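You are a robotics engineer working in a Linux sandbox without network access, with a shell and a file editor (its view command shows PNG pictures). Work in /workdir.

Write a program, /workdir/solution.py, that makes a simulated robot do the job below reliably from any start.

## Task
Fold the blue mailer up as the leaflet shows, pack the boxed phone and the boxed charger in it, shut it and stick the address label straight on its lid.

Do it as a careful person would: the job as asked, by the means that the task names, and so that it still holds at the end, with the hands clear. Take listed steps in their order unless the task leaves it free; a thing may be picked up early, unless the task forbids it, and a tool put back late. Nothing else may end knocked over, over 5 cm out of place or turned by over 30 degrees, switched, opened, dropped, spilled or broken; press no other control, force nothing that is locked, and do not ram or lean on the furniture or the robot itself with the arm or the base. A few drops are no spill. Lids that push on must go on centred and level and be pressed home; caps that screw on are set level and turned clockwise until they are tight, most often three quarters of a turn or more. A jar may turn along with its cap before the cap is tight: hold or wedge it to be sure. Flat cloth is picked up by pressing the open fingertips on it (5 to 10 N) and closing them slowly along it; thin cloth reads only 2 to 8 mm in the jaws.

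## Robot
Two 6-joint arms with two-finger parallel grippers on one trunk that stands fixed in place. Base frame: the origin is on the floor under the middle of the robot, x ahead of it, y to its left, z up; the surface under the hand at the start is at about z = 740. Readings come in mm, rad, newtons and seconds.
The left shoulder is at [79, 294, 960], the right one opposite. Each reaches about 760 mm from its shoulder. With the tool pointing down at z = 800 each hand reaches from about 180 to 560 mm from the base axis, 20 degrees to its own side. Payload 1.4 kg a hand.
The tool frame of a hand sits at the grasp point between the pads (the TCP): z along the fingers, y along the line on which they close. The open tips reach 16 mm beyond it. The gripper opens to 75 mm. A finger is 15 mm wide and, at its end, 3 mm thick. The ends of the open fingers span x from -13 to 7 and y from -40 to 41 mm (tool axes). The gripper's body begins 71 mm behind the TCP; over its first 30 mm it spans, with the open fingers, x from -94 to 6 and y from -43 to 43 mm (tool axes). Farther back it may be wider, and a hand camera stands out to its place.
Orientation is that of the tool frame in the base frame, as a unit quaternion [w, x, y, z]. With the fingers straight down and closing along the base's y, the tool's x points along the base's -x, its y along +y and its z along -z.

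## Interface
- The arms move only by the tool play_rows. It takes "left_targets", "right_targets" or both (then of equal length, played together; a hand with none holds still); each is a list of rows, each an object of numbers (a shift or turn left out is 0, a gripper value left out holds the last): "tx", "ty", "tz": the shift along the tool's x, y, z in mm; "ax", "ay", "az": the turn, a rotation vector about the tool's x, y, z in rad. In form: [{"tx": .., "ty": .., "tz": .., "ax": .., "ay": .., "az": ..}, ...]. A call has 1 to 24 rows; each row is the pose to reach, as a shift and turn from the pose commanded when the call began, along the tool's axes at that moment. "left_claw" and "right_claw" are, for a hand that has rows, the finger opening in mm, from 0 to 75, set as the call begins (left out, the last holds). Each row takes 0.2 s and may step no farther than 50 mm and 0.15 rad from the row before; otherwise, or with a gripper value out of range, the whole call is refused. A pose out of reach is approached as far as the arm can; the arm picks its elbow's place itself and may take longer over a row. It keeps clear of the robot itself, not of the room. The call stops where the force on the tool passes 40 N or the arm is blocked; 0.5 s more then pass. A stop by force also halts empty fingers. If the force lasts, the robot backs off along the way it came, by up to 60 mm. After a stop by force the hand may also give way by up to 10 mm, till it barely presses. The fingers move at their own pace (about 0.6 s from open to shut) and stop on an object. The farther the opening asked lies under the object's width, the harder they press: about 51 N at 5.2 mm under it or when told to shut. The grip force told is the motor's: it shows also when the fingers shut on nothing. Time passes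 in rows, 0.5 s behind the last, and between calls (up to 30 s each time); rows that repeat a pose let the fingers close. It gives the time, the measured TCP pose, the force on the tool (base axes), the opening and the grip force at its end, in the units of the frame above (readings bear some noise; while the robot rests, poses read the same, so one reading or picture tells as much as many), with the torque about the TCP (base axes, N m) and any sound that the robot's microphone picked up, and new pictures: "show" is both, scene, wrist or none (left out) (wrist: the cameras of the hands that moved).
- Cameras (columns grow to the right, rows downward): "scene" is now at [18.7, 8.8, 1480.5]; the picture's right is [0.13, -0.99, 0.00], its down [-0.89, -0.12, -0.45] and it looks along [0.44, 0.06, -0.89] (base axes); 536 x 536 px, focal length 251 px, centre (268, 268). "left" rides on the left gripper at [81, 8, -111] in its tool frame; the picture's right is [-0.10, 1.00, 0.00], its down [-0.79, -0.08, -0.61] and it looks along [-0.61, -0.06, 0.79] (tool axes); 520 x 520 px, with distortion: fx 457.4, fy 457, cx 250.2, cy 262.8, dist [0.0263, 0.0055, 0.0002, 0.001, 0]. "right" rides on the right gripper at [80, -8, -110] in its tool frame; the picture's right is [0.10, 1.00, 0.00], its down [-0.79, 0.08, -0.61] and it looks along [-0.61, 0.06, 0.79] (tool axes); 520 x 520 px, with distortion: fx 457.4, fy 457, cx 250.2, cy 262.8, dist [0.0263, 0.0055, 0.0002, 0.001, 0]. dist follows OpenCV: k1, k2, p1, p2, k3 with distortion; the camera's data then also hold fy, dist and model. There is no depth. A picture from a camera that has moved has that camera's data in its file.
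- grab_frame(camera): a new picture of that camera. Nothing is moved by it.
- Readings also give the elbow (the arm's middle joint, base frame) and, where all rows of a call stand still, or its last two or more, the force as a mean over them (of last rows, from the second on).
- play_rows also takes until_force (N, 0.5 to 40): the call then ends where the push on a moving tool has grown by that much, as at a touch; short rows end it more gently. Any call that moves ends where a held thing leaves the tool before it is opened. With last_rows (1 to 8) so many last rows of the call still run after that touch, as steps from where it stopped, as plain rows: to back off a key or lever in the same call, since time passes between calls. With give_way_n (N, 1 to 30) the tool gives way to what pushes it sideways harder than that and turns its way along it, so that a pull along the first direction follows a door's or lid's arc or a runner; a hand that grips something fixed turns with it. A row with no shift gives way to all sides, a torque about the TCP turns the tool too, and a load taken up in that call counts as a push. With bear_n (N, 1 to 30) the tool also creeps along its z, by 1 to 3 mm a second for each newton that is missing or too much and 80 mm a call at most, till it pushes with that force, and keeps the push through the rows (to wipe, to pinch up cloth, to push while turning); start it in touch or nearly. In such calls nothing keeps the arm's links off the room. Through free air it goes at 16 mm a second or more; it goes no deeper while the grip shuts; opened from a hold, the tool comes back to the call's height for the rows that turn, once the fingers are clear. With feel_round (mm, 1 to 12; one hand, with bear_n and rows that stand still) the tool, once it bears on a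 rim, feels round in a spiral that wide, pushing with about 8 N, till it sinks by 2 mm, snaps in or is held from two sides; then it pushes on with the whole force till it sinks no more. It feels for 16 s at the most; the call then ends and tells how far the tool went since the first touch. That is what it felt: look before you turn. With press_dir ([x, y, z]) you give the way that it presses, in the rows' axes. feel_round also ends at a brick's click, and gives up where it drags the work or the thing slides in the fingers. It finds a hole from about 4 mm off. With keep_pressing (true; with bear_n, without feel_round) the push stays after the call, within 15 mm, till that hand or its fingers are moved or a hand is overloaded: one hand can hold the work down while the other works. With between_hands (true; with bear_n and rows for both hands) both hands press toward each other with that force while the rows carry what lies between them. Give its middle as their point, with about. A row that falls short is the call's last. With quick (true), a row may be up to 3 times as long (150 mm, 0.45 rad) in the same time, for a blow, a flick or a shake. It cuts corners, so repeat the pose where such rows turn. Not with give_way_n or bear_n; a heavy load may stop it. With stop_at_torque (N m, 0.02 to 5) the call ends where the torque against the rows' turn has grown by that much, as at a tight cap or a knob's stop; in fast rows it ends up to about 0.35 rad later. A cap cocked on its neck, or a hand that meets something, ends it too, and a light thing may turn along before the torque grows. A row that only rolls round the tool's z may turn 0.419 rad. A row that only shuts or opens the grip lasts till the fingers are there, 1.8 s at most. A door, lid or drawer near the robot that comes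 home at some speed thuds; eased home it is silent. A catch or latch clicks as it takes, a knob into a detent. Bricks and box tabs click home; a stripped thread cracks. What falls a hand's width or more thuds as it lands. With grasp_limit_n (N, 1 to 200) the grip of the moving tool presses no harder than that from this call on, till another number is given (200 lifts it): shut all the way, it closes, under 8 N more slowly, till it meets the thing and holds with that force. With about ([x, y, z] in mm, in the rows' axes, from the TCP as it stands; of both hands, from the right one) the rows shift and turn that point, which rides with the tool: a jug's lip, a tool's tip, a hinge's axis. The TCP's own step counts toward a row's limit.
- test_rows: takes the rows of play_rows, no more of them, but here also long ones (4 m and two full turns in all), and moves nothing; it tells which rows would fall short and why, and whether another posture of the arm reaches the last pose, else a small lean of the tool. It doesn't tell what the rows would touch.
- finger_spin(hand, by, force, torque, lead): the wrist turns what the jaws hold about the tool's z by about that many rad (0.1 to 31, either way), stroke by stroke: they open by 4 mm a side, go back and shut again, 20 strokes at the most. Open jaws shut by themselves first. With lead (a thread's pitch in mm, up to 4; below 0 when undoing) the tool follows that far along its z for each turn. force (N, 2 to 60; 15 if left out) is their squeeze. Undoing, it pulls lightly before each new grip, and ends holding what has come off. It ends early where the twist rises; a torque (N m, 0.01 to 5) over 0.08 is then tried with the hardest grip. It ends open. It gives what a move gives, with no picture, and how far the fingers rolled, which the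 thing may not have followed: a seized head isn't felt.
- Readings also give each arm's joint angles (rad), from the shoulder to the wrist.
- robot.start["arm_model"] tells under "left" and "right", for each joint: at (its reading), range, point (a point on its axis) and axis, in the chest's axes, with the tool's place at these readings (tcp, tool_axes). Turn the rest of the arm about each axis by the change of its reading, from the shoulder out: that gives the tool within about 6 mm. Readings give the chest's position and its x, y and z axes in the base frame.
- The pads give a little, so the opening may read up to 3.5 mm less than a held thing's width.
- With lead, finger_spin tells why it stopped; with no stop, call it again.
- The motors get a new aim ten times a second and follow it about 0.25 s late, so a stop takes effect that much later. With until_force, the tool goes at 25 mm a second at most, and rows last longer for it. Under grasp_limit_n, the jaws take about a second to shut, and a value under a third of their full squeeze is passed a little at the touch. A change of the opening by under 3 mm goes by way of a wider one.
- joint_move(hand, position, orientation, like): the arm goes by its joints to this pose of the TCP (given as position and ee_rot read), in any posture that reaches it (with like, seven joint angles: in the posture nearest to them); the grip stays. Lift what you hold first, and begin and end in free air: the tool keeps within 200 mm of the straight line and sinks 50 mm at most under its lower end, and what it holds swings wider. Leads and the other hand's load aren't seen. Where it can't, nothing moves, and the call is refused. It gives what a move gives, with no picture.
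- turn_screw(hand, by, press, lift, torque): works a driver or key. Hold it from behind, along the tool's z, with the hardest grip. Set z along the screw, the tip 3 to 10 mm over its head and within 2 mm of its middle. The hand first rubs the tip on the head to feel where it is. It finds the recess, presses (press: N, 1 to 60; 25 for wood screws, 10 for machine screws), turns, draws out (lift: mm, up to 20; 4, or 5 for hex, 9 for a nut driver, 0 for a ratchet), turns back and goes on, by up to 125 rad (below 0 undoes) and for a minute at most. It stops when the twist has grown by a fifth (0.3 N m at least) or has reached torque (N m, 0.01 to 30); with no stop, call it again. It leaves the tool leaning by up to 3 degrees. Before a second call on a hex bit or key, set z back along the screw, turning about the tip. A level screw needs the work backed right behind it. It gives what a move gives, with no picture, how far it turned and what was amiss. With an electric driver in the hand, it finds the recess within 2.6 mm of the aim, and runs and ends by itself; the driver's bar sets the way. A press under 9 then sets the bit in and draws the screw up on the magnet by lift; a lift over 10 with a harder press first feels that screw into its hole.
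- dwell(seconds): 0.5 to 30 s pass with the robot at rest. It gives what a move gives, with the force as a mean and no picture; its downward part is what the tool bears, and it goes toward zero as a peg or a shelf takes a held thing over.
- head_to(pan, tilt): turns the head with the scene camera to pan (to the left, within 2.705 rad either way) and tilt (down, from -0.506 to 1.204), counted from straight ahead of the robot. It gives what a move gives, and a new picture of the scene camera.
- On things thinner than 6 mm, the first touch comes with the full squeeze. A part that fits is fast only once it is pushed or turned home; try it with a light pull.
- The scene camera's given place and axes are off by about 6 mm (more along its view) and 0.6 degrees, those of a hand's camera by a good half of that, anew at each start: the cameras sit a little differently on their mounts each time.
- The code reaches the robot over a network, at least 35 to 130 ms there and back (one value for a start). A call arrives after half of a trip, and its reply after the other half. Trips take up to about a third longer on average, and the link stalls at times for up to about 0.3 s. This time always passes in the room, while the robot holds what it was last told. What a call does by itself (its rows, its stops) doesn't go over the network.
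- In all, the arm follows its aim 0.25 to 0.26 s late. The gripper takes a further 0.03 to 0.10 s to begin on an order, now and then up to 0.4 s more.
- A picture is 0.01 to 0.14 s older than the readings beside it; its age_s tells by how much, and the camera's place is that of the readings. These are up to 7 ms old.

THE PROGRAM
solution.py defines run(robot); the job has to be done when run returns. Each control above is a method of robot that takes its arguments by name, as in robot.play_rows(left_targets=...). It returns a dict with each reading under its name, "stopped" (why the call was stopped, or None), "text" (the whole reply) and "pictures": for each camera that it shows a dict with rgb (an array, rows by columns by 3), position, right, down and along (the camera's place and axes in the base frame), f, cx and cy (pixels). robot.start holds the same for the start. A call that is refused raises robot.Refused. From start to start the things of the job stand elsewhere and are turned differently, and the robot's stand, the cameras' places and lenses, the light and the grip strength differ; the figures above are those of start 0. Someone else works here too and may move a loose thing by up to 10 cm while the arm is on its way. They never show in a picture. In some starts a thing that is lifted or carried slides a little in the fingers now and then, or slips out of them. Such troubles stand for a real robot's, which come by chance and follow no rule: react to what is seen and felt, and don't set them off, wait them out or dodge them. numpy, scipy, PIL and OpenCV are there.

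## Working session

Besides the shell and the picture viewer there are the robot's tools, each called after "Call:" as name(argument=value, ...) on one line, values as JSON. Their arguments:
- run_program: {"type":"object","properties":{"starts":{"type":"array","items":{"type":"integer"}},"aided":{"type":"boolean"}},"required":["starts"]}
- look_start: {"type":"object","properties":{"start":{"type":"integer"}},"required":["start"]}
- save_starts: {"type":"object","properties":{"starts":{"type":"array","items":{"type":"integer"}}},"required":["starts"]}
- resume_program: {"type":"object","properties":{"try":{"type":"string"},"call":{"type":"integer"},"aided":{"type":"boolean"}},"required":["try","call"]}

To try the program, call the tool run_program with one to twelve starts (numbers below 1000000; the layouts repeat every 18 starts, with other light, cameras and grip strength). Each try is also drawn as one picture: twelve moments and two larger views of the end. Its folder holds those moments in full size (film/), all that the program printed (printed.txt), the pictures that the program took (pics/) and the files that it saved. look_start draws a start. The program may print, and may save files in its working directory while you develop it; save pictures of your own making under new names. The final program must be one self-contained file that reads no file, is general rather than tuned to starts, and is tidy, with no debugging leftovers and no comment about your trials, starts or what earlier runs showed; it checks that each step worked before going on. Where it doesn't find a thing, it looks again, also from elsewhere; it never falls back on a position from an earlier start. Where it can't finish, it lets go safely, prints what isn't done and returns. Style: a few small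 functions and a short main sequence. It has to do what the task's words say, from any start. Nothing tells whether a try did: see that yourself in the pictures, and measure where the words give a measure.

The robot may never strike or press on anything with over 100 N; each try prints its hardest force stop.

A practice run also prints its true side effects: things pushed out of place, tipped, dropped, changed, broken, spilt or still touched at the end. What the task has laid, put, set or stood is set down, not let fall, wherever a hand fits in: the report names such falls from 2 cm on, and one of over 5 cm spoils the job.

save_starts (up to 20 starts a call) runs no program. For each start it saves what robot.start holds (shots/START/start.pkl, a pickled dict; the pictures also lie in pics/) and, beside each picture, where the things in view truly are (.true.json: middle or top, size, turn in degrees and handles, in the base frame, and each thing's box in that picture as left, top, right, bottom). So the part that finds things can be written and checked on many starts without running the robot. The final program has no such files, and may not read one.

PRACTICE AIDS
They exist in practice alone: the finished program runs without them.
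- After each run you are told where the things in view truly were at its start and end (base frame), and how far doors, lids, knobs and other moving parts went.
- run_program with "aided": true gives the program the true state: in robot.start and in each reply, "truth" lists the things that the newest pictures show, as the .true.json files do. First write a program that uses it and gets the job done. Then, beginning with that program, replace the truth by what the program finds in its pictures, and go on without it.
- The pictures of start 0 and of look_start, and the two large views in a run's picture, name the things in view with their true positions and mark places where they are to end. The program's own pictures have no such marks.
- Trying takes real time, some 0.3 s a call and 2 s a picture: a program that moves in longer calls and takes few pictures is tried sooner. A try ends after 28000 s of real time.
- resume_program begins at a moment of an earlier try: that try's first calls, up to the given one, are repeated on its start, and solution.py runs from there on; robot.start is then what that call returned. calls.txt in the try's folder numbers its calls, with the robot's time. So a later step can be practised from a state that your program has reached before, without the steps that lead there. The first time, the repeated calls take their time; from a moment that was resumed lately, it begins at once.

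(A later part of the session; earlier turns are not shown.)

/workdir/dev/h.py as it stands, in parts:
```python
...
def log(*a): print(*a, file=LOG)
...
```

```bash
cd /workdir && grep -v ' /travel\|/travel:' runs/077_start0/log.txt | cut -c1-190 | head -150
```

```text
    CAL (np.float64(0.4140244429372715), 20) [-1.5 1.6 1.1] (8.8s)
 54   TRACK ['s', 'l', 'r'] err [-0.5 1.3 1.1]  (0.5s)
 57   TRACK ['s', 'l'] err [-1.7 1.2 0.6]  (0.4s)
 60 slide/press:476              l [-0.2 -1.4  9.7] e[-0.2 -1.4  0.7] w60 g0 r4 | M[376 36 4.6] 
 61 slide/press:477              l [ 2.6 -0.4  2.3] e[ 2.6 -0.4 -0.7] w60 g0 r11 | M[376 36 4.6] 
 62 line_up/slide:889            l [-6.4 -0.3  2.9] e[ 2.5 -1.1 -0.1] w60 g0 r11 | M[373 36 4.6] 
 63 line_up/slide:890            l [-7.3  0.3  2.8] e[ 4.1 -1.5 -0.2] w60 g0 r10 | M[373 36 4.3] 
 64 slide/lift:486               l [-6.7  0.4 17.9] e[0.6 0.  0.1] w60 g0 r6 | M[373 36 4.3] 
 70   TRACK ['s', 'l', 'r'] err [-0.1 2.1 1.0]  (0.3s)
 73   TRACK ['s', 'l'] err [-1.9 1.3 0.7]  (0.2s)
 76 slide/press:476              l [-0.4 -0.8  6.7] e[-0.4 -0.8 -2.3] w60 g0 r5 | M[373 36 4.3] 
 77 slide/press:477              l [ 3.6 -2.2  2.2] e[ 3.6 -2.2 -0.8] w60 g0 r11 | M[373 36 4.3] 
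 78 line_up/slide:889            l [-5.2 -1.2  2.6] e[ 1.5 -0.9 -0.4] w60 g0 r10 | M[370 38 4.0] 
 79 line_up/slide:890            l [-5.2 -1.   2.9] e[ 2.9 -1.6 -0.1] w60 g0 r13 | M[370 38 4.0] 
 80 slide/lift:486               l [-5.6 -0.2 16.6] e[-0.4  0.7 -1.3] w60 g0 r4 | M[370 38 4.0] 
 85   TRACK ['s', 'l', 'r'] err [0.2 1.3 0.8]  (0.3s)
 88   TRACK ['s', 'l'] err [-1.7 0.7 0.9]  (0.4s)
 91 slide/press:476              l [-0.2 -1.2  7.7] e[-0.2 -1.2 -1.3] w60 g0 r7 | M[370 38 4.0] 
 92 slide/press:477              l [ 3.7 -3.1  2.3] e[ 3.7 -3.1 -0.7] w60 g0 r9 | M[370 38 4.0] 
 93 line_up/slide:889            l [-2.  -4.3  2.7] e[ 2.4 -2.6 -0.3] w60 g0 r10 | M[370 38 4.3] 
 94 line_up/slide:890            l [-2.7 -4.2  3.2] e[ 4.2 -5.2  0.2] w60 g0 r11 | M[370 38 4.3] 
 95 slide/lift:486               l [-3.3 -2.2 18.4] e[-0.6  2.   0.2] w60 g0 r5 | M[370 38 4.3] 
100   TRACK ['s', 'l', 'r'] err [0.3 1.4 0.8]  (0.5s)
=== 0 start the front wall (call 100, clock 185, real 158, cpu 24) M[370 38 4.0] 
103   TRACK ['s', 'l'] err [-1.1 0.6 0.4]  (0.2s)
106 pry_front/press:476          l [-82.7  46.    4.3] e[-1.2  1.  -2.4] w75 g0 r5 | M[370 38 4.3] 
107 pry_front/press:477          l [-85.4  46.3   0.7] e[-3.8  1.3 -0. ] w75 g0 r13 | M[370 38 4.3] 
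108 pry_front/press:481          l [-80.5  45.1  14.5] e[1.  0.1 1.8] w75 g0 r3 | M[370 38 4.3] 
110 pry_front/press:476          l [-81.4  46.6   6.6] e[ 0.2  1.6 -0.1] w75 g0 r7 | M[370 38 4.3] 
111 pry_front/press:477          l [-82.3  43.9   1. ] e[-0.8 -1.1  0.3] w75 g0 r13 | M[370 38 4.3] 
112 step/pry_front:923           l [-89.9  45.3   0.4] e[-4.8  0.3 -0.8] w52 g18 r16 | M[369 38 4.3] 
113 step/pry_front:924           l [-87.7  43.6   7.7] e[ 1.4 -1.8 -1.6] w42 g0 r15 | M[368 38 4.3] 
114 step/pry_front:927           l [-87.5  43.6   7.8] e[ 0.3  0.1 -0.3] w42 g0 r13 | M[368 38 4.3] 
115 step/pry_front:928           l [-87.5  42.8  11.1] e[ 0.2 -0.7  1. ] w43 g0 r9 | M[368 38 4.3] 
116 step/pry_front:929           l [-98.2  44.3  85.6] e[2.  0.9 0.6] w70 g0 r3 | M[368 38 4.3] 
120   TRACK ['s', 'l', 'r'] err [0.1 1.2 1.0] F:-0/0 (0.8s)
123   TRACK ['s', 'l'] err [-1.1 0.5 0.6]  (0.4s)
126 pry_front/press:476          l [-82.1  44.6   5.5] e[-0.6 -0.4 -1.2] w74 g0 r3 | M[368 38 4.3] 
127 pry_front/press:477          l [-81.7  40.5   1.5] e[-0.2 -4.5  0.8] w74 g0 r16 | M[368 38 4.3] 
128 pry_front/press:481          l [-81.4  45.1  11.7] e[ 0.1  0.1 -1. ] w75 g0 r2 | M[368 38 4.3] 
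130 pry_front/press:476          l [-82.1  48.3   6.1] e[-0.6  3.3 -0.6] w75 g0 r7 | M[368 38 4.3] 
131 pry_front/press:477          l [-84.   46.8   1. ] e[-2.5  1.8  0.3] w74 g0 r15 | M[368 38 4.3] 
132 pry_front/press:481          l [-80.2  43.5  14.8] e[ 1.3 -1.5  2.1] w75 g0 r6 | M[368 38 4.3] 
134 pry_front/press:476          l [-81.2  44.5   6.4] e[ 0.3 -0.5 -0.3] w75 g0 r4 | M[368 38 4.3] 
135 pry_front/press:477          l [-81.3  43.7   1.1] e[ 0.2 -1.3  0.4] w74 g0 r15 | M[368 38 4.3] 
136 step/pry_front:923           l [-90.5  44.4   0.7] e[-5.5 -0.6 -0.5] w48 g16 r14 | M[368 38 4.3] 
137 step/pry_front:924           l [-89.7  43.5   7.5] e[ 0.1 -1.  -1.4] w42 g0 r14 | M[367 38 4.3] 
138 step/pry_front:927           l [-89.5  43.5   8. ] e[ 0.2  0.1 -0.2] w43 g0 r13 | M[367 38 4.3] 
139 step/pry_front:928           l [-90.2  43.   11.4] e[-0.4 -0.4  1.3] w43 g0 r5 | M[367 38 4.3] 
140 step/pry_front:929           l [-100.7   43.4   84.4] e[ 1.4 -0.  -0.6] w70 g0 r2 | M[367 38 4.3] 
144   TRACK ['s', 'l', 'r'] err [0.4 0.9 1.1] F:-0/0 (0.9s)
147   TRACK ['s', 'l'] err [-1.1 0.6 0.8]  (0.4s)
150 pry_front/press:476          l [-82.6  45.6   4.2] e[-1.1  0.6 -2.5] w75 g0 r7 | M[367 38 4.3] 
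151 pry_front/press:477          l [-83.4  43.4   1.3] e[-1.9 -1.6  0.6] w75 g0 r15 | M[367 38 4.3] 
152 pry_front/press:481          l [-82.5  45.   13.4] e[-0.9  0.   0.7] w75 g0 r3 | M[367 38 4.3] 
154 pry_front/press:476          l [-82.5  45.8   5.1] e[-0.9  0.8 -1.6] w75 g0 r5 | M[367 38 4.3] 
155 pry_front/press:477          l [-82.9  44.    0.5] e[-1.4 -1.  -0.2] w74 g0 r13 | M[367 38 4.3] 
156 step/pry_front:923           l [-89.1  45.2   0.6] e[-4.1  0.2 -0.6] w53 g17 r15 | M[366 38 4.6] 
157 step/pry_front:924           l [-87.7  44.1  10.4] e[ 0.6 -1.2  1. ] w53 g17 r15 | M[366 38 4.6] F=17
158 step/pry_front:927           l [-78.7  44.2  20.3] e[4.8 0.1 1.9] w53 g16 r16 | M[366 38 4.6] F=39
159 step/pry_front:928           l [-79.9  43.3  24.1] e[ 3.6 -0.8  3.6] w43 g0 r2 | M[368 38 4.3] F=14
160 step/pry_front:929           l [-97.1  44.7  83.7] e[-2.1  0.6 -1.3] w70 g0 r9 | M[368 38 4.3] F=14
164   TRACK ['s', 'l', 'r'] err [0.7 1.4 1.0] F:14/14 (0.9s)
=== 1 raise the back wall (call 164, clock 278, real 246, cpu 30) M[368 38 4.0] F=14
167   TRACK ['s', 'r'] err [-1.2 1.8 0.7]  (0.4s)
169 step/raise_back:955          r [-64.6  -0.8  32.3] e[-2.  -0.8 -4.8] w75 g0 r4 | M[368 38 4.3] F=14
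170 step/raise_back:956          r [-63.6  -2.3  15. ] e[-1.  -2.3  2.9] w75 g0 r14 | M[368 38 4.6] t9 F=8
174 step/raise_back:958          l [232.5 106.    9.1] e[-1.   1.  -2.4] w0 g40 r2 | M[368 38 4.6] t9 F=8
175 step/raise_back:959          l [231.7  59.9  16.3] e[ 1.8  5.9 -2.6] w0 g39 r4 | M[368 36 3.4] t8 F=8
176 step/raise_back:960          r [-62.4  -4.6   5.7] e[-0.1 -4.6 -1.2] w75 g0 r24 | M[369 36 3.1] F=8 B=9 Lid=6
177 step/raise_back:961          l [ 57.3  44.7 165.6] e[-7.2 -0.3 -5.5] w0 g39 r7 | M[371 34 1.6] F=8 B=87 Lid=8
178 step/raise_back:962          l [206.3  44.7  88.9] e[-1.4 -0.5 -0. ] w0 g39 r3 | M[371 34 1.6] F=8 B=38
179 raise_back/lift:486          r [-60.7  -5.   20.8] e[-0.2  0.2 -0. ] w75 g0 r3 | M[371 34 1.6] F=9 B=38
183 raise_back/press:476         r [  -3.5 -206.7    8.6] e[-3.5 -1.7 -0.4] w70 g0 r7 | M[371 34 2.0] F=9 B=38
184 raise_back/press:477         r [  -4.1 -208.8    5.6] e[-4.1 -3.8  2.6] w70 g0 r22 | M[371 34 2.0] F=9 B=38
188   TRACK ['s', 'l'] err [-0.1 -0.1 0.7] F:7/9 B:38/38 (1.0s)
=== 2 lift the front wall (call 188, clock 330, real 304, cpu 35) M[371 34 1.7] F=9 B=38
192 pry_front/press:476          l [-81.3  44.9   5.8] e[-0.6 -0.1 -0.9] w75 g0 r5 | M[371 34 1.8] F=9 B=38
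193 pry_front/press:477          l [-81.9  41.5   1.5] e[-1.1 -3.5  0.8] w74 g0 r14 | M[371 34 1.8] F=9 B=38
194 pry_front/press:481          l [-81.7  44.2  12.9] e[-0.9 -0.8  0.2] w75 g0 r3 | M[371 34 1.8] F=9 B=38
196 pry_front/press:476          l [-81.3  45.    5.8] e[-0.5 -0.  -0.9] w75 g0 r2 | M[371 34 1.8] F=9 B=38
197 pry_front/press:477          l [-84.9  45.6   0.2] e[-4.1  0.6 -0.5] w75 g0 r14 | M[371 34 1.8] F=9 B=38
198 pry_front/press:481          l [-79.7  45.   11.7] e[ 1.1 -0.  -1. ] w75 g0 r3 | M[371 34 1.8] F=9 B=38
200 pry_front/press:476          l [-81.2  44.1   6.2] e[-0.5 -0.9 -0.5] w75 g0 r4 | M[371 34 1.8] F=9 B=38
201 pry_front/press:477          l [-84.5  44.2   1. ] e[-3.8 -0.8  0.2] w74 g0 r14 | M[371 34 1.8] F=9 B=37
202 pry_front/press:481          l [-79.4  42.7  13.5] e[ 1.3 -2.3  0.8] w75 g0 r4 | M[371 34 1.8] F=9 B=37
203 pry_front/press:483          l [-83.9  46.2   0.8] e[-3.1  1.2  0.1] w75 g0 r14 | M[371 34 1.8] F=9 B=37
204 step/pry_front:923           l [-89.3  46.7   1.3] e[-5.   1.7  0.1] w53 g15 r15 | M[370 34 1.8] F=9 B=37
205 step/pry_front:924           l [-87.2  46.5  12.3] e[ 1.3 -0.2  3. ] w50 g20 r17 | M[370 34 1.8] F=28 B=37
206 step/pry_front:927           l [-78.1  46.6  22. ] e[5.1 0.1 4.3] w50 g18 r19 | M[370 34 1.8] F=49 B=37
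207 step/pry_front:928           l [-81.6  46.3  25.5] e[ 1.6 -0.2  5.8] w43 g0 r4 | M[371 35 1.8] F=21 B=37
208 step/pry_front:929           l [-97.1  46.7  83.4] e[-1.2  0.2 -1.5] w70 g0 r4 | M[371 35 1.8] F=20 B=36
211   TRACK ['s', 'l'] err [0.1 0.1 0.8] F:19/20 (0.8s)
=== 3 fold the front wall (call 211, clock 369, real 345, cpu 37) M[371 35 1.6] F=20 B=36
215 fold_front/press:476         l [-90.    4.5  12.3] e[ 0.  -0.3 -1.5] w59 g0 r5 | M[371 35 1.8] F=20 B=36
216 fold_front/press:477         l [-89.    5.1   6.6] e[ 1.   0.3 -1.2] w59 g1 r2 | M[371 35 1.8] F=19 B=36
217 step/fold_front:988          l [-92.    8.   14.6] e[-4.4  3.2  5. ] w35 g21 r10 | M[371 35 1.8] F=27 B=36
218 step/fold_front:990          l [-87.6   7.5  34.3] e[-0.6  2.7  2.3] w16 g20 r3 | M[371 35 1.8] F=48 B=36
219 step/fold_front:990          l [-55.3   7.3  48.7] e[-3.7  2.5 -2.5] w3 g23 r7 | M[371 35 1.8] F=88 B=36
220 step/fold_front:991          l [-24.6   6.8  38.3] e[-2.2  2.  -3.4] w2 g51 r11 | M[371 35 1.8] F=126 B=36
221 step/fold_front:993          l [-14.1  12.3  25.1] e[-0.1  5.5 -7.6] w26 g2 r3 | M[373 35 1.0] F=127 B=36
222 step/fold_front:994          l [-11.5  13.4  28.7] e[ 1.3  1.2 -1. ] w26 g2 r5 | M[374 35 1.0] F=135 B=36
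223 fold_front/bear_down:906     l [-12.6  12.7  27.3] e[-1.1 -0.7 -1.4] w26 g1 r10 | M[374 35 1.0] F=136 B=36
224 fold_front/bear_down:906     l [-11.1  12.6  25.1] e[ 1.4 -0.1 -2.1] w26 g2 r17 | M[374 35 1.0] lfe=-4 F=139 rfe=-4 B=36
225 fold_front/bear_down:906     l [-10.6  14.   22.9] e[ 0.5  1.3 -2.2] w26 g4 r22 | M[374 35 1.0] lfe=-8 F=141 rfe=-8 B=36
226 step/fold_front:996          l [-68.6  12.   93.4] e[-0.  -2.   0.4] w25 g0 r4 | M[374 35 1.0] F=76 B=36
229   TRACK ['s', 'l'] err [-0.5 -0.1 0.9] F:76/76 (0.7s)
232 fold_front/press:476         l [-70.1   5.2  47.6] e[-1.7  0.4 -1.9] w16 g0 r4 | M[374 35 1.0] F=74 B=36
233 fold_front/press:477         l [-72.3  13.6  36.6] e[-3.9  8.8 -6.9] w16 g0 r3 | M[374 35 1.0] F=67 B=36
234 fold_front/press:481         l [-66.5   5.5  55.4] e[ 2.   0.7 -0.1] w16 g0 r3 | M[374 35 1.0] F=71 B=36
236 fold_front/press:476         l [-69.3   5.3  48.1] e[-0.8  0.5 -1.4] w16 g0 r5 | M[374 35 1.0] F=71 B=36
237 fold_front/press:477         l [-74.9  11.8  36.4] e[-6.4  7.  -7.1] w16 g0 r2 | M[373 35 1.0] F=64 B=36
238 fold_front/press:481         l [-67.6   4.2  56.1] e[ 0.8 -0.6  0.6] w16 g0 r3 | M[373 35 1.0] F=69 B=36
240 fold_front/press:476         l [-68.4   0.7  51. ] e[ 0.  -4.1  1.5] w16 g0 r4 | M[373 35 1.0] F=66 B=36
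241 fold_front/press:477         l [-69.2  -0.   45.4] e[-0.8 -4.8  1.9] w16 g0 r2 | M[374 35 1.0] F=65 B=36
242 step/fold_front:988          l [-66.3  -0.4  48.1] e[-2.2 -5.2  2.8] w4 g23 r11 | M[374 35 1.0] F=74 B=36
243 step/fold_front:990          l [-66.5  -0.7  48.1] e[-2.4 -5.5  2.8] w4 g23 r10 | M[374 35 1.0] F=74 B=36
244 step/fold_front:990          l [-60.9  -0.2  49.5] e[-9.3 -5.   2. ] w4 g22 r10 | M[374 35 1.0] F=80 B=36
245 step/fold_front:991          l [-29.2  -0.5  43.4] e[-4.6 -5.3  4.8] w3 g19 r13 | M[374 35 1.0] F=117 B=36
246 step/fold_front:993          l [-5.  -1.3 32. ] e[13.6 -0.8 -5.8] w26 g1 r4 | M[374 35 1.0] F=135 B=36
247 step/fold_front:994          l [-2.8  0.7 35.2] e[ 1.2  2.  -0.8] w25 g1 r5 | M[374 35 1.0] lfe=-3 F=138 rfe=-3 B=36
248 fold_front/bear_down:906     l [-3.7 -0.2 34.3] e[-0.9 -0.9 -0.9] w25 g2 r10 | M[374 35 1.0] lfe=-5 F=139 rfe=-5 B=36
249 fold_front/bear_down:906     l [-2.2  0.3 31.8] e[ 1.5  0.5 -2.5] w25 g2 r16 | M[374 35 1.0] lfe=-8 F=141 rfe=-8 B=36
250 fold_front/bear_down:906     l [-1.5  1.5 29.5] e[ 0.7  1.1 -2.4] w26 g2 r20 | M[374 35 1.0] lfe=-13 F=144 rfe=-13 B=36
251 step/fold_front:996          l [-59.4  -0.4 100.7] e[ 0.  -1.8  1.3] w25 g0 r3 | M[374 35 1.0] lfe=-3 F=83 rfe=-3 B=36
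254   TRACK ['s', 'l'] err [-0.4 0.1 0.9] F:78/83 (0.7s)
=== 4 fold the back wall (call 254, clock 440, real 437, cpu 40) M[374 35 1.0] lfe=-3 F=83 rfe=-3 B=36
257 step/fold_back:1003          l [210.9  44.9  67.7] e[-5.  -0.9 -5. ] w0 g36 r7 | M[374 35 1.0] t1 lfe=-3 F=83 rfe=-3 B=36
259 step/fold_back:1004          l [-2.7 27.1 96.2] e[-13.4   3.7  -5.7] w0 g36 r3 | M[373 35 1.1] lfe=-3 F=83 rfe=-3 B=119 Lid=6
260 step/fold_back:1005          l [ 6.3 20.2 48.7] e[-7.8  0.2  2.6] w0 g36 r8 | M[373 35 1.1] lfe=-3 F=83 rfe=-3 B=136
261 fold_back/bear_down:906      l [ 1.8 21.2 44.7] e[-4.5  1.  -4. ] w0 g36 r10 | M[373 35 1.1] lfe=-3 lbe=-4 F=83 rfe=-3 B=139 rbe=-5
262 fold_back/bear_down:906      l [-1.5 21.9 40.9] e[-3.3  0.8 -3.8] w0 g36 r13 | M[373 35 1.1] lfe=-3 lbe=-10 F=83 rfe=-3 B=142 rbe=-10
263 fold_back/bear_down:906      l [-5.8 23.  36.8] e[-4.3  1.1 -4.1] w0 g36 r17 | M[373 35 1.1] lfe=-3 lbe=-16 F=83 rfe=-3 B=145 rbe=-16
264 step/fold_back:1007          l [-1.6 19.9 41.3] e[ 4.2 -3.1  4.5] w0 g36 r6 | M[373 35 1.1] lfe=-3 lbe=-20 F=83 rfe=-3 B=145 rbe=-20
265 step/fold_back:1008          l [ 90.4  46.7 169.4] e[ 0.9  1.7 -1.7] w0 g36 r12 | M[373 35 1.0] lfe=-3 lbe=-6 F=83 rfe=-3 B=80 rbe=-6
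269   TRACK ['s', 'l'] err [-0.2 -0.2 0.9] F:79/83 B:79/80 (0.6s)
=== 5 fold the left back ear (call 269, clock 476, real 484, cpu 42) M[373 35 1.1] lfe=-3 lbe=-6 F=83 rfe=-3 B=80 rbe=-6
=== stop fold the left back ear M[373 35 1.1] lfe=-3 lbe=-6 F=83 rfe=-3 B=80 rbe=-6
```

```bash
cd /workdir && cat > dev/lg.sh <<'E'
#!/bin/bash
# lg.sh RUN START [pattern] : log without travels and press details
grep -v '/travel:\|/press:\|/lift:' /workdir/runs/$1_start$2/log.txt | sed -e 's/step\///; s/  */ /g; s/\[ /[/g; s/ \]/]/g' | grep -- "${3:-.}" | cut -c1-${4:-170}
E
chmod +x dev/lg.sh; dev/lg.sh 077 4 | head -64; echo; dev/lg.sh 077 6 | head -24
```

```text
 CAL (np.float64(0.5587609494806592), 21) [-8.1 2.9 0.4] (9.9s)
 54 TRACK ['s', 'l', 'r'] err [-6.9 2.1 0.4] (0.4s)
 61 make_room/slide:889 r [151.7 -285.8 21.4] e[-4.4 -0.8 -1.6] w28 g0 r7 | M[440 -14 -15.0] 
 62 make_room/slide:890 r [151. -285.5 20.7] e[-9.4 -1.3 -2.3] w28 g0 r10 | M[440 -14 -15.0] 
 72 make_room/slide:889 r [7.1 -327.9 18.7] e[-1.4 0.2 -0.3] w28 g0 r11 | M[440 -14 -15.0] 
 73 make_room/slide:890 r [7.1 -327.9 18.7] e[-2.8 0.3 -0.3] w28 g0 r11 | M[440 -14 -15.0] 
 79 TRACK ['s', 'l'] err [-7.1 2.4 0.6] (0.4s)
 84 line_up/slide:889 l [-45.8 28.8 2.1] e[-4. 1.6 -0.9] w60 g1 r10 | M[418 13 -10.8] 
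 85 line_up/slide:890 l [-44.8 29.4 3.] e[-7. 3.9 0.] w60 g1 r11 | M[418 13 -10.8] 
 92 TRACK ['s', 'l', 'r'] err [-6.2 2.8 1.0] (0.5s)
 95 TRACK ['s', 'l'] err [-7.7 4.1 0.8] (0.3s)
100 line_up/slide:889 l [-16.8 7.1 2.1] e[-2.6 0.6 -0.9] w60 g1 r11 | M[410 20 -8.4] 
101 line_up/slide:890 l [-16.6 7. 2.8] e[-4.9 1.1 -0.2] w60 g0 r11 | M[410 20 -8.4] 
107 TRACK ['s', 'l', 'r'] err [-6.4 2.8 0.6] (0.5s)
110 TRACK ['s', 'l'] err [-8.1 3.3 0.6] (0.4s)
115 line_up/slide:889 l [-6.3 1.8 2.] e[-1.3 0.2 -1.] w60 g0 r9 | M[405 22 -7.1] 
116 line_up/slide:890 l [-6. 1.8 2.7] e[-2.3 0.3 -0.3] w60 g0 r11 | M[405 22 -7.1] 
122 TRACK ['s', 'l', 'r'] err [-6.4 2.8 0.8] (0.5s)
=== 0 start the front wall (call 122, clock 234, real 195, cpu 27) M[405 22 -7.1] 
125 TRACK ['s', 'l'] err [-8.2 2.4 0.7] (0.4s)
140 pry_front:923 l [-91.1 46. 0.6] e[-6.1 1. -0.6] w55 g12 r15 | M[405 22 -7.1] 
141 pry_front:924 l [-89.4 45.6 10.9] e[0.9 -0.6 1.3] w54 g16 r16 | M[405 22 -7.1] F=17
142 pry_front:927 l [-80.4 45.9 21.1] e[4.6 0.3 2.2] w54 g17 r16 | M[405 22 -7.1] F=38
143 pry_front:928 l [-83.4 45.5 23.9] e[1.7 -0.1 3.] w44 g0 r11 | M[406 22 -7.1] F=14
144 pry_front:929 l [-97.8 45.7 85.] e[-1.7 0. -0.] w71 g0 r9 | M[406 22 -7.1] F=14
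148 TRACK ['s', 'l', 'r'] err [-6.3 2.3 0.7] F:15/14 (1.0s)
=== 1 raise the back wall (call 148, clock 273, real 232, cpu 30) M[406 22 -7.1] F=14
151 TRACK ['s', 'r'] err [-6.7 4.7 0.6] (0.4s)
153 raise_back:955 r [-63.7 -1.4 36.5] e[-1.1 -1.4 -0.6] w75 g0 r3 | M[406 22 -7.1] F=14
154 raise_back:956 r [-65.5 -0.7 14.5] e[-2.9 -0.7 2.4] w75 g0 r14 | M[405 22 -6.8] t9 F=9
157 raise_back:958 l [231.7 106.6 9.7] e[-1.8 1.6 -1.9] w0 g43 r3 | M[405 22 -6.8] t9 F=9
157 raise_back:959 l [231.7 106.6 9.7] e[-1.8 1.6 -1.9] w0 g43 r3 | M[405 22 -6.8] t9 F=9
 TROUBLE Trouble('a pose lies beyond the left arm')
158 let_go/let_go:1444 l [230.8 105.8 9.9] e[-0.9 -0.8 0.2] w18 g0 r12 | M[405 22 -6.8] t9 F=9
159 let_go/let_go:1444 r [-65.2 0. 15.6] e[0.7 0.5 1.1] w74 g0 r3 | M[405 22 -6.8] t9 F=9
166 TRACK ['s', 'l', 'r'] err [-7.5 2.3 0.6] F:12/11 B:-1/-0 (1.3s)
169 TRACK ['s', 'r'] err [-6.9 4.8 0.5] (0.4s)
171 raise_back:955 r [-62.7 0.8 35.1] e[-0.1 0.8 -2.] w74 g0 r1 | M[405 22 -7.0] F=11
172 raise_back:956 r [-64.3 0.3 14.8] e[-1.7 0.3 2.8] w74 g0 r11 | M[405 22 -6.8] t9 F=9
175 raise_back:958 l [231.3 106.1 4.7] e[-2.2 1.1 -6.8] w0 g42 r20 | M[405 22 -6.8] t9 F=9
175 raise_back:959 l [231.3 106.1 4.7] e[-2.2 1.1 -6.8] w0 g42 r20 | M[405 22 -6.8] t9 F=9
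 TROUBLE Trouble('a pose lies beyond the left arm')
176 let_go/let_go:1444 l [230.9 99.9 10.4] e[-0.4 -6.2 5.6] w18 g0 r17 | M[405 22 -6.8] t9 F=9
177 let_go/let_go:1444 r [-63.4 0.5 16.3] e[1. 0.1 1.5] w74 g0 r3 | M[405 22 -6.8] t9 F=9
184 TRACK ['s', 'l', 'r'] err [-7.3 1.6 0.5] F:12/11 B:-1/-0 (1.4s)
187 TRACK ['s', 'r'] err [-6.9 4.7 0.4] (0.4s)
189 raise_back:955 r [-62.2 0.2 36.5] e[0.4 0.2 -0.5] w74 g0 r3 | M[404 22 -7.1] F=11
190 raise_back:956 r [-65.4 -1.1 15.] e[-2.8 -1.1 2.9] w74 g0 r11 | M[403 22 -7.1] t9 F=9
193 raise_back:958 l [232.3 106.2 9.1] e[-1.2 1.2 -2.4] w0 g44 r15 | M[403 22 -7.1] t9 F=9
193 raise_back:959 l [232.3 106.2 9.1] e[-1.2 1.2 -2.4] w0 g44 r15 | M[403 22 -7.1] t9 F=9
 TROUBLE Trouble('a pose lies beyond the left arm')
194 let_go/let_go:1444 l [233.9 104.5 13.1] e[1.6 -1.7 4.] w18 g0 r3 | M[403 22 -7.1] t9 F=9
195 let_go/let_go:1444 r [-64.1 -0.7 15.5] e[1. 0.5 0.7] w74 g0 r5 | M[403 22 -7.1] t9 F=9
202 TRACK ['s', 'l', 'r'] err [-7.1 2.2 0.7] F:12/11 B:-1/-0 (1.4s)
205 TRACK ['s', 'r'] err [-6.6 4.8 0.6] (0.4s)
207 raise_back:955 r [-63.7 -1.4 35.1] e[-1.1 -1.4 -2.] w74 g0 r6 | M[403 22 -7.4] F=11
208 raise_back:956 r [-65.4 -0.8 14.3] e[-2.8 -0.8 2.2] w74 g0 r14 | M[403 22 -7.4] t9 F=9
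211 raise_back:958 l [234.3 105.6 16.6] e[0.8 0.6 5.] w0 g43 r11 | M[403 22 -7.4] t9 F=9
211 raise_back:959 l [234.3 105.6 16.6] e[0.8 0.6 5.] w0 g43 r11 | M[403 22 -7.4] t9 F=9
 TROUBLE Trouble('a pose lies beyond the left arm')
212 let_go/let_go:1444 l [235. 104.5 20.9] e[0.7 -1. 4.3] w18 g0 r5 | M[403 22 -7.4] t9 F=9
213 let_go/let_go:1444 r [-64.5 -0.8 15.6] e[1.1 -0.2 1.2] w74 g0 r1 | M[403 22 -7.4] t9 F=9
219 TRACK ['s', 'l', 'r'] err [-7.8 2.3 0.6] F:12/11 B:-1/-0 (1.4s)
Traceback (most recent call last):

 CAL (np.float64(0.47149422594496404), 20) [-4.4 3.3 0.5] (10.4s)
 54 TRACK ['s', 'l', 'r'] err [-3.0 3.8 0.4] (0.5s)
 57 TRACK ['s', 'l'] err [-3.0 3.1 0.4] (0.4s)
 62 line_up/slide:889 l [-31.8 11.3 4.4] e[3. -1.4 1.4] w60 g0 r9 | M[354 62 31.0] 
 63 line_up/slide:890 l [-33.9 12.1 4.4] e[3.8 -1.9 1.4] w60 g0 r11 | M[352 62 30.9] 
 70 TRACK ['s', 'l', 'r'] err [-3.2 3.9 0.5] (0.4s)
 73 TRACK ['s', 'l'] err [-3.5 3.9 0.4] (0.2s)
 78 line_up/slide:889 l [-21.8 4.7 4.6] e[1.3 -2.8 1.6] w60 g0 r12 | M[349 62 30.3] 
 79 line_up/slide:890 l [-22.1 5.6 4.5] e[2.3 -4.7 1.5] w60 g0 r11 | M[349 62 30.2] 
 85 TRACK ['s', 'l', 'r'] err [-3.3 3.9 0.4] (0.5s)
 88 TRACK ['s', 'l'] err [-3.4 3.9 0.5] (0.4s)
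 93 line_up/slide:889 l [-21.3 3.3 4.8] e[-0.3 -2.3 1.8] w60 g0 r10 | M[347 61 28.9] 
 94 line_up/slide:890 l [-22.8 3.2 4.2] e[-2.2 -4.6 1.2] w60 g0 r9 | M[347 61 29.1] 
100 TRACK ['s', 'l', 'r'] err [-3.2 4.0 0.3] (0.4s)
=== 0 start the front wall (call 100, clock 185, real 162, cpu 26) M[347 61 29.2] 
103 TRACK ['s', 'l'] err [-3.7 4.2 0.5] (0.4s)
108 line_up/slide:889 l [-16.9 2. 4.7] e[1.9 -2.6 1.7] w60 g0 r10 | M[339 57 25.4] 
109 line_up/slide:890 l [-18.2 2.3 4.3] e[2.5 -4.7 1.3] w60 g0 r12 | M[338 57 25.4] 
115 TRACK ['s', 'l', 'r'] err [-3.0 3.8 0.4] (0.5s)
118 TRACK ['s', 'l'] err [-3.6 3.2 0.4] (0.4s)
123 line_up/slide:889 l [-9.5 3.9 4.4] e[-0.3 0.4 1.4] w60 g0 r11 | M[336 57 24.5] 
124 line_up/slide:890 l [-9.6 3.7 4.5] e[-0.7 0.5 1.5] w60 g0 r12 | M[336 57 24.5] 
130 TRACK ['s', 'l', 'r'] err [-3.1 3.6 0.4] (0.5s)
133 TRACK ['s', 'l'] err [-3.5 3.3 0.4] (0.4s)
```

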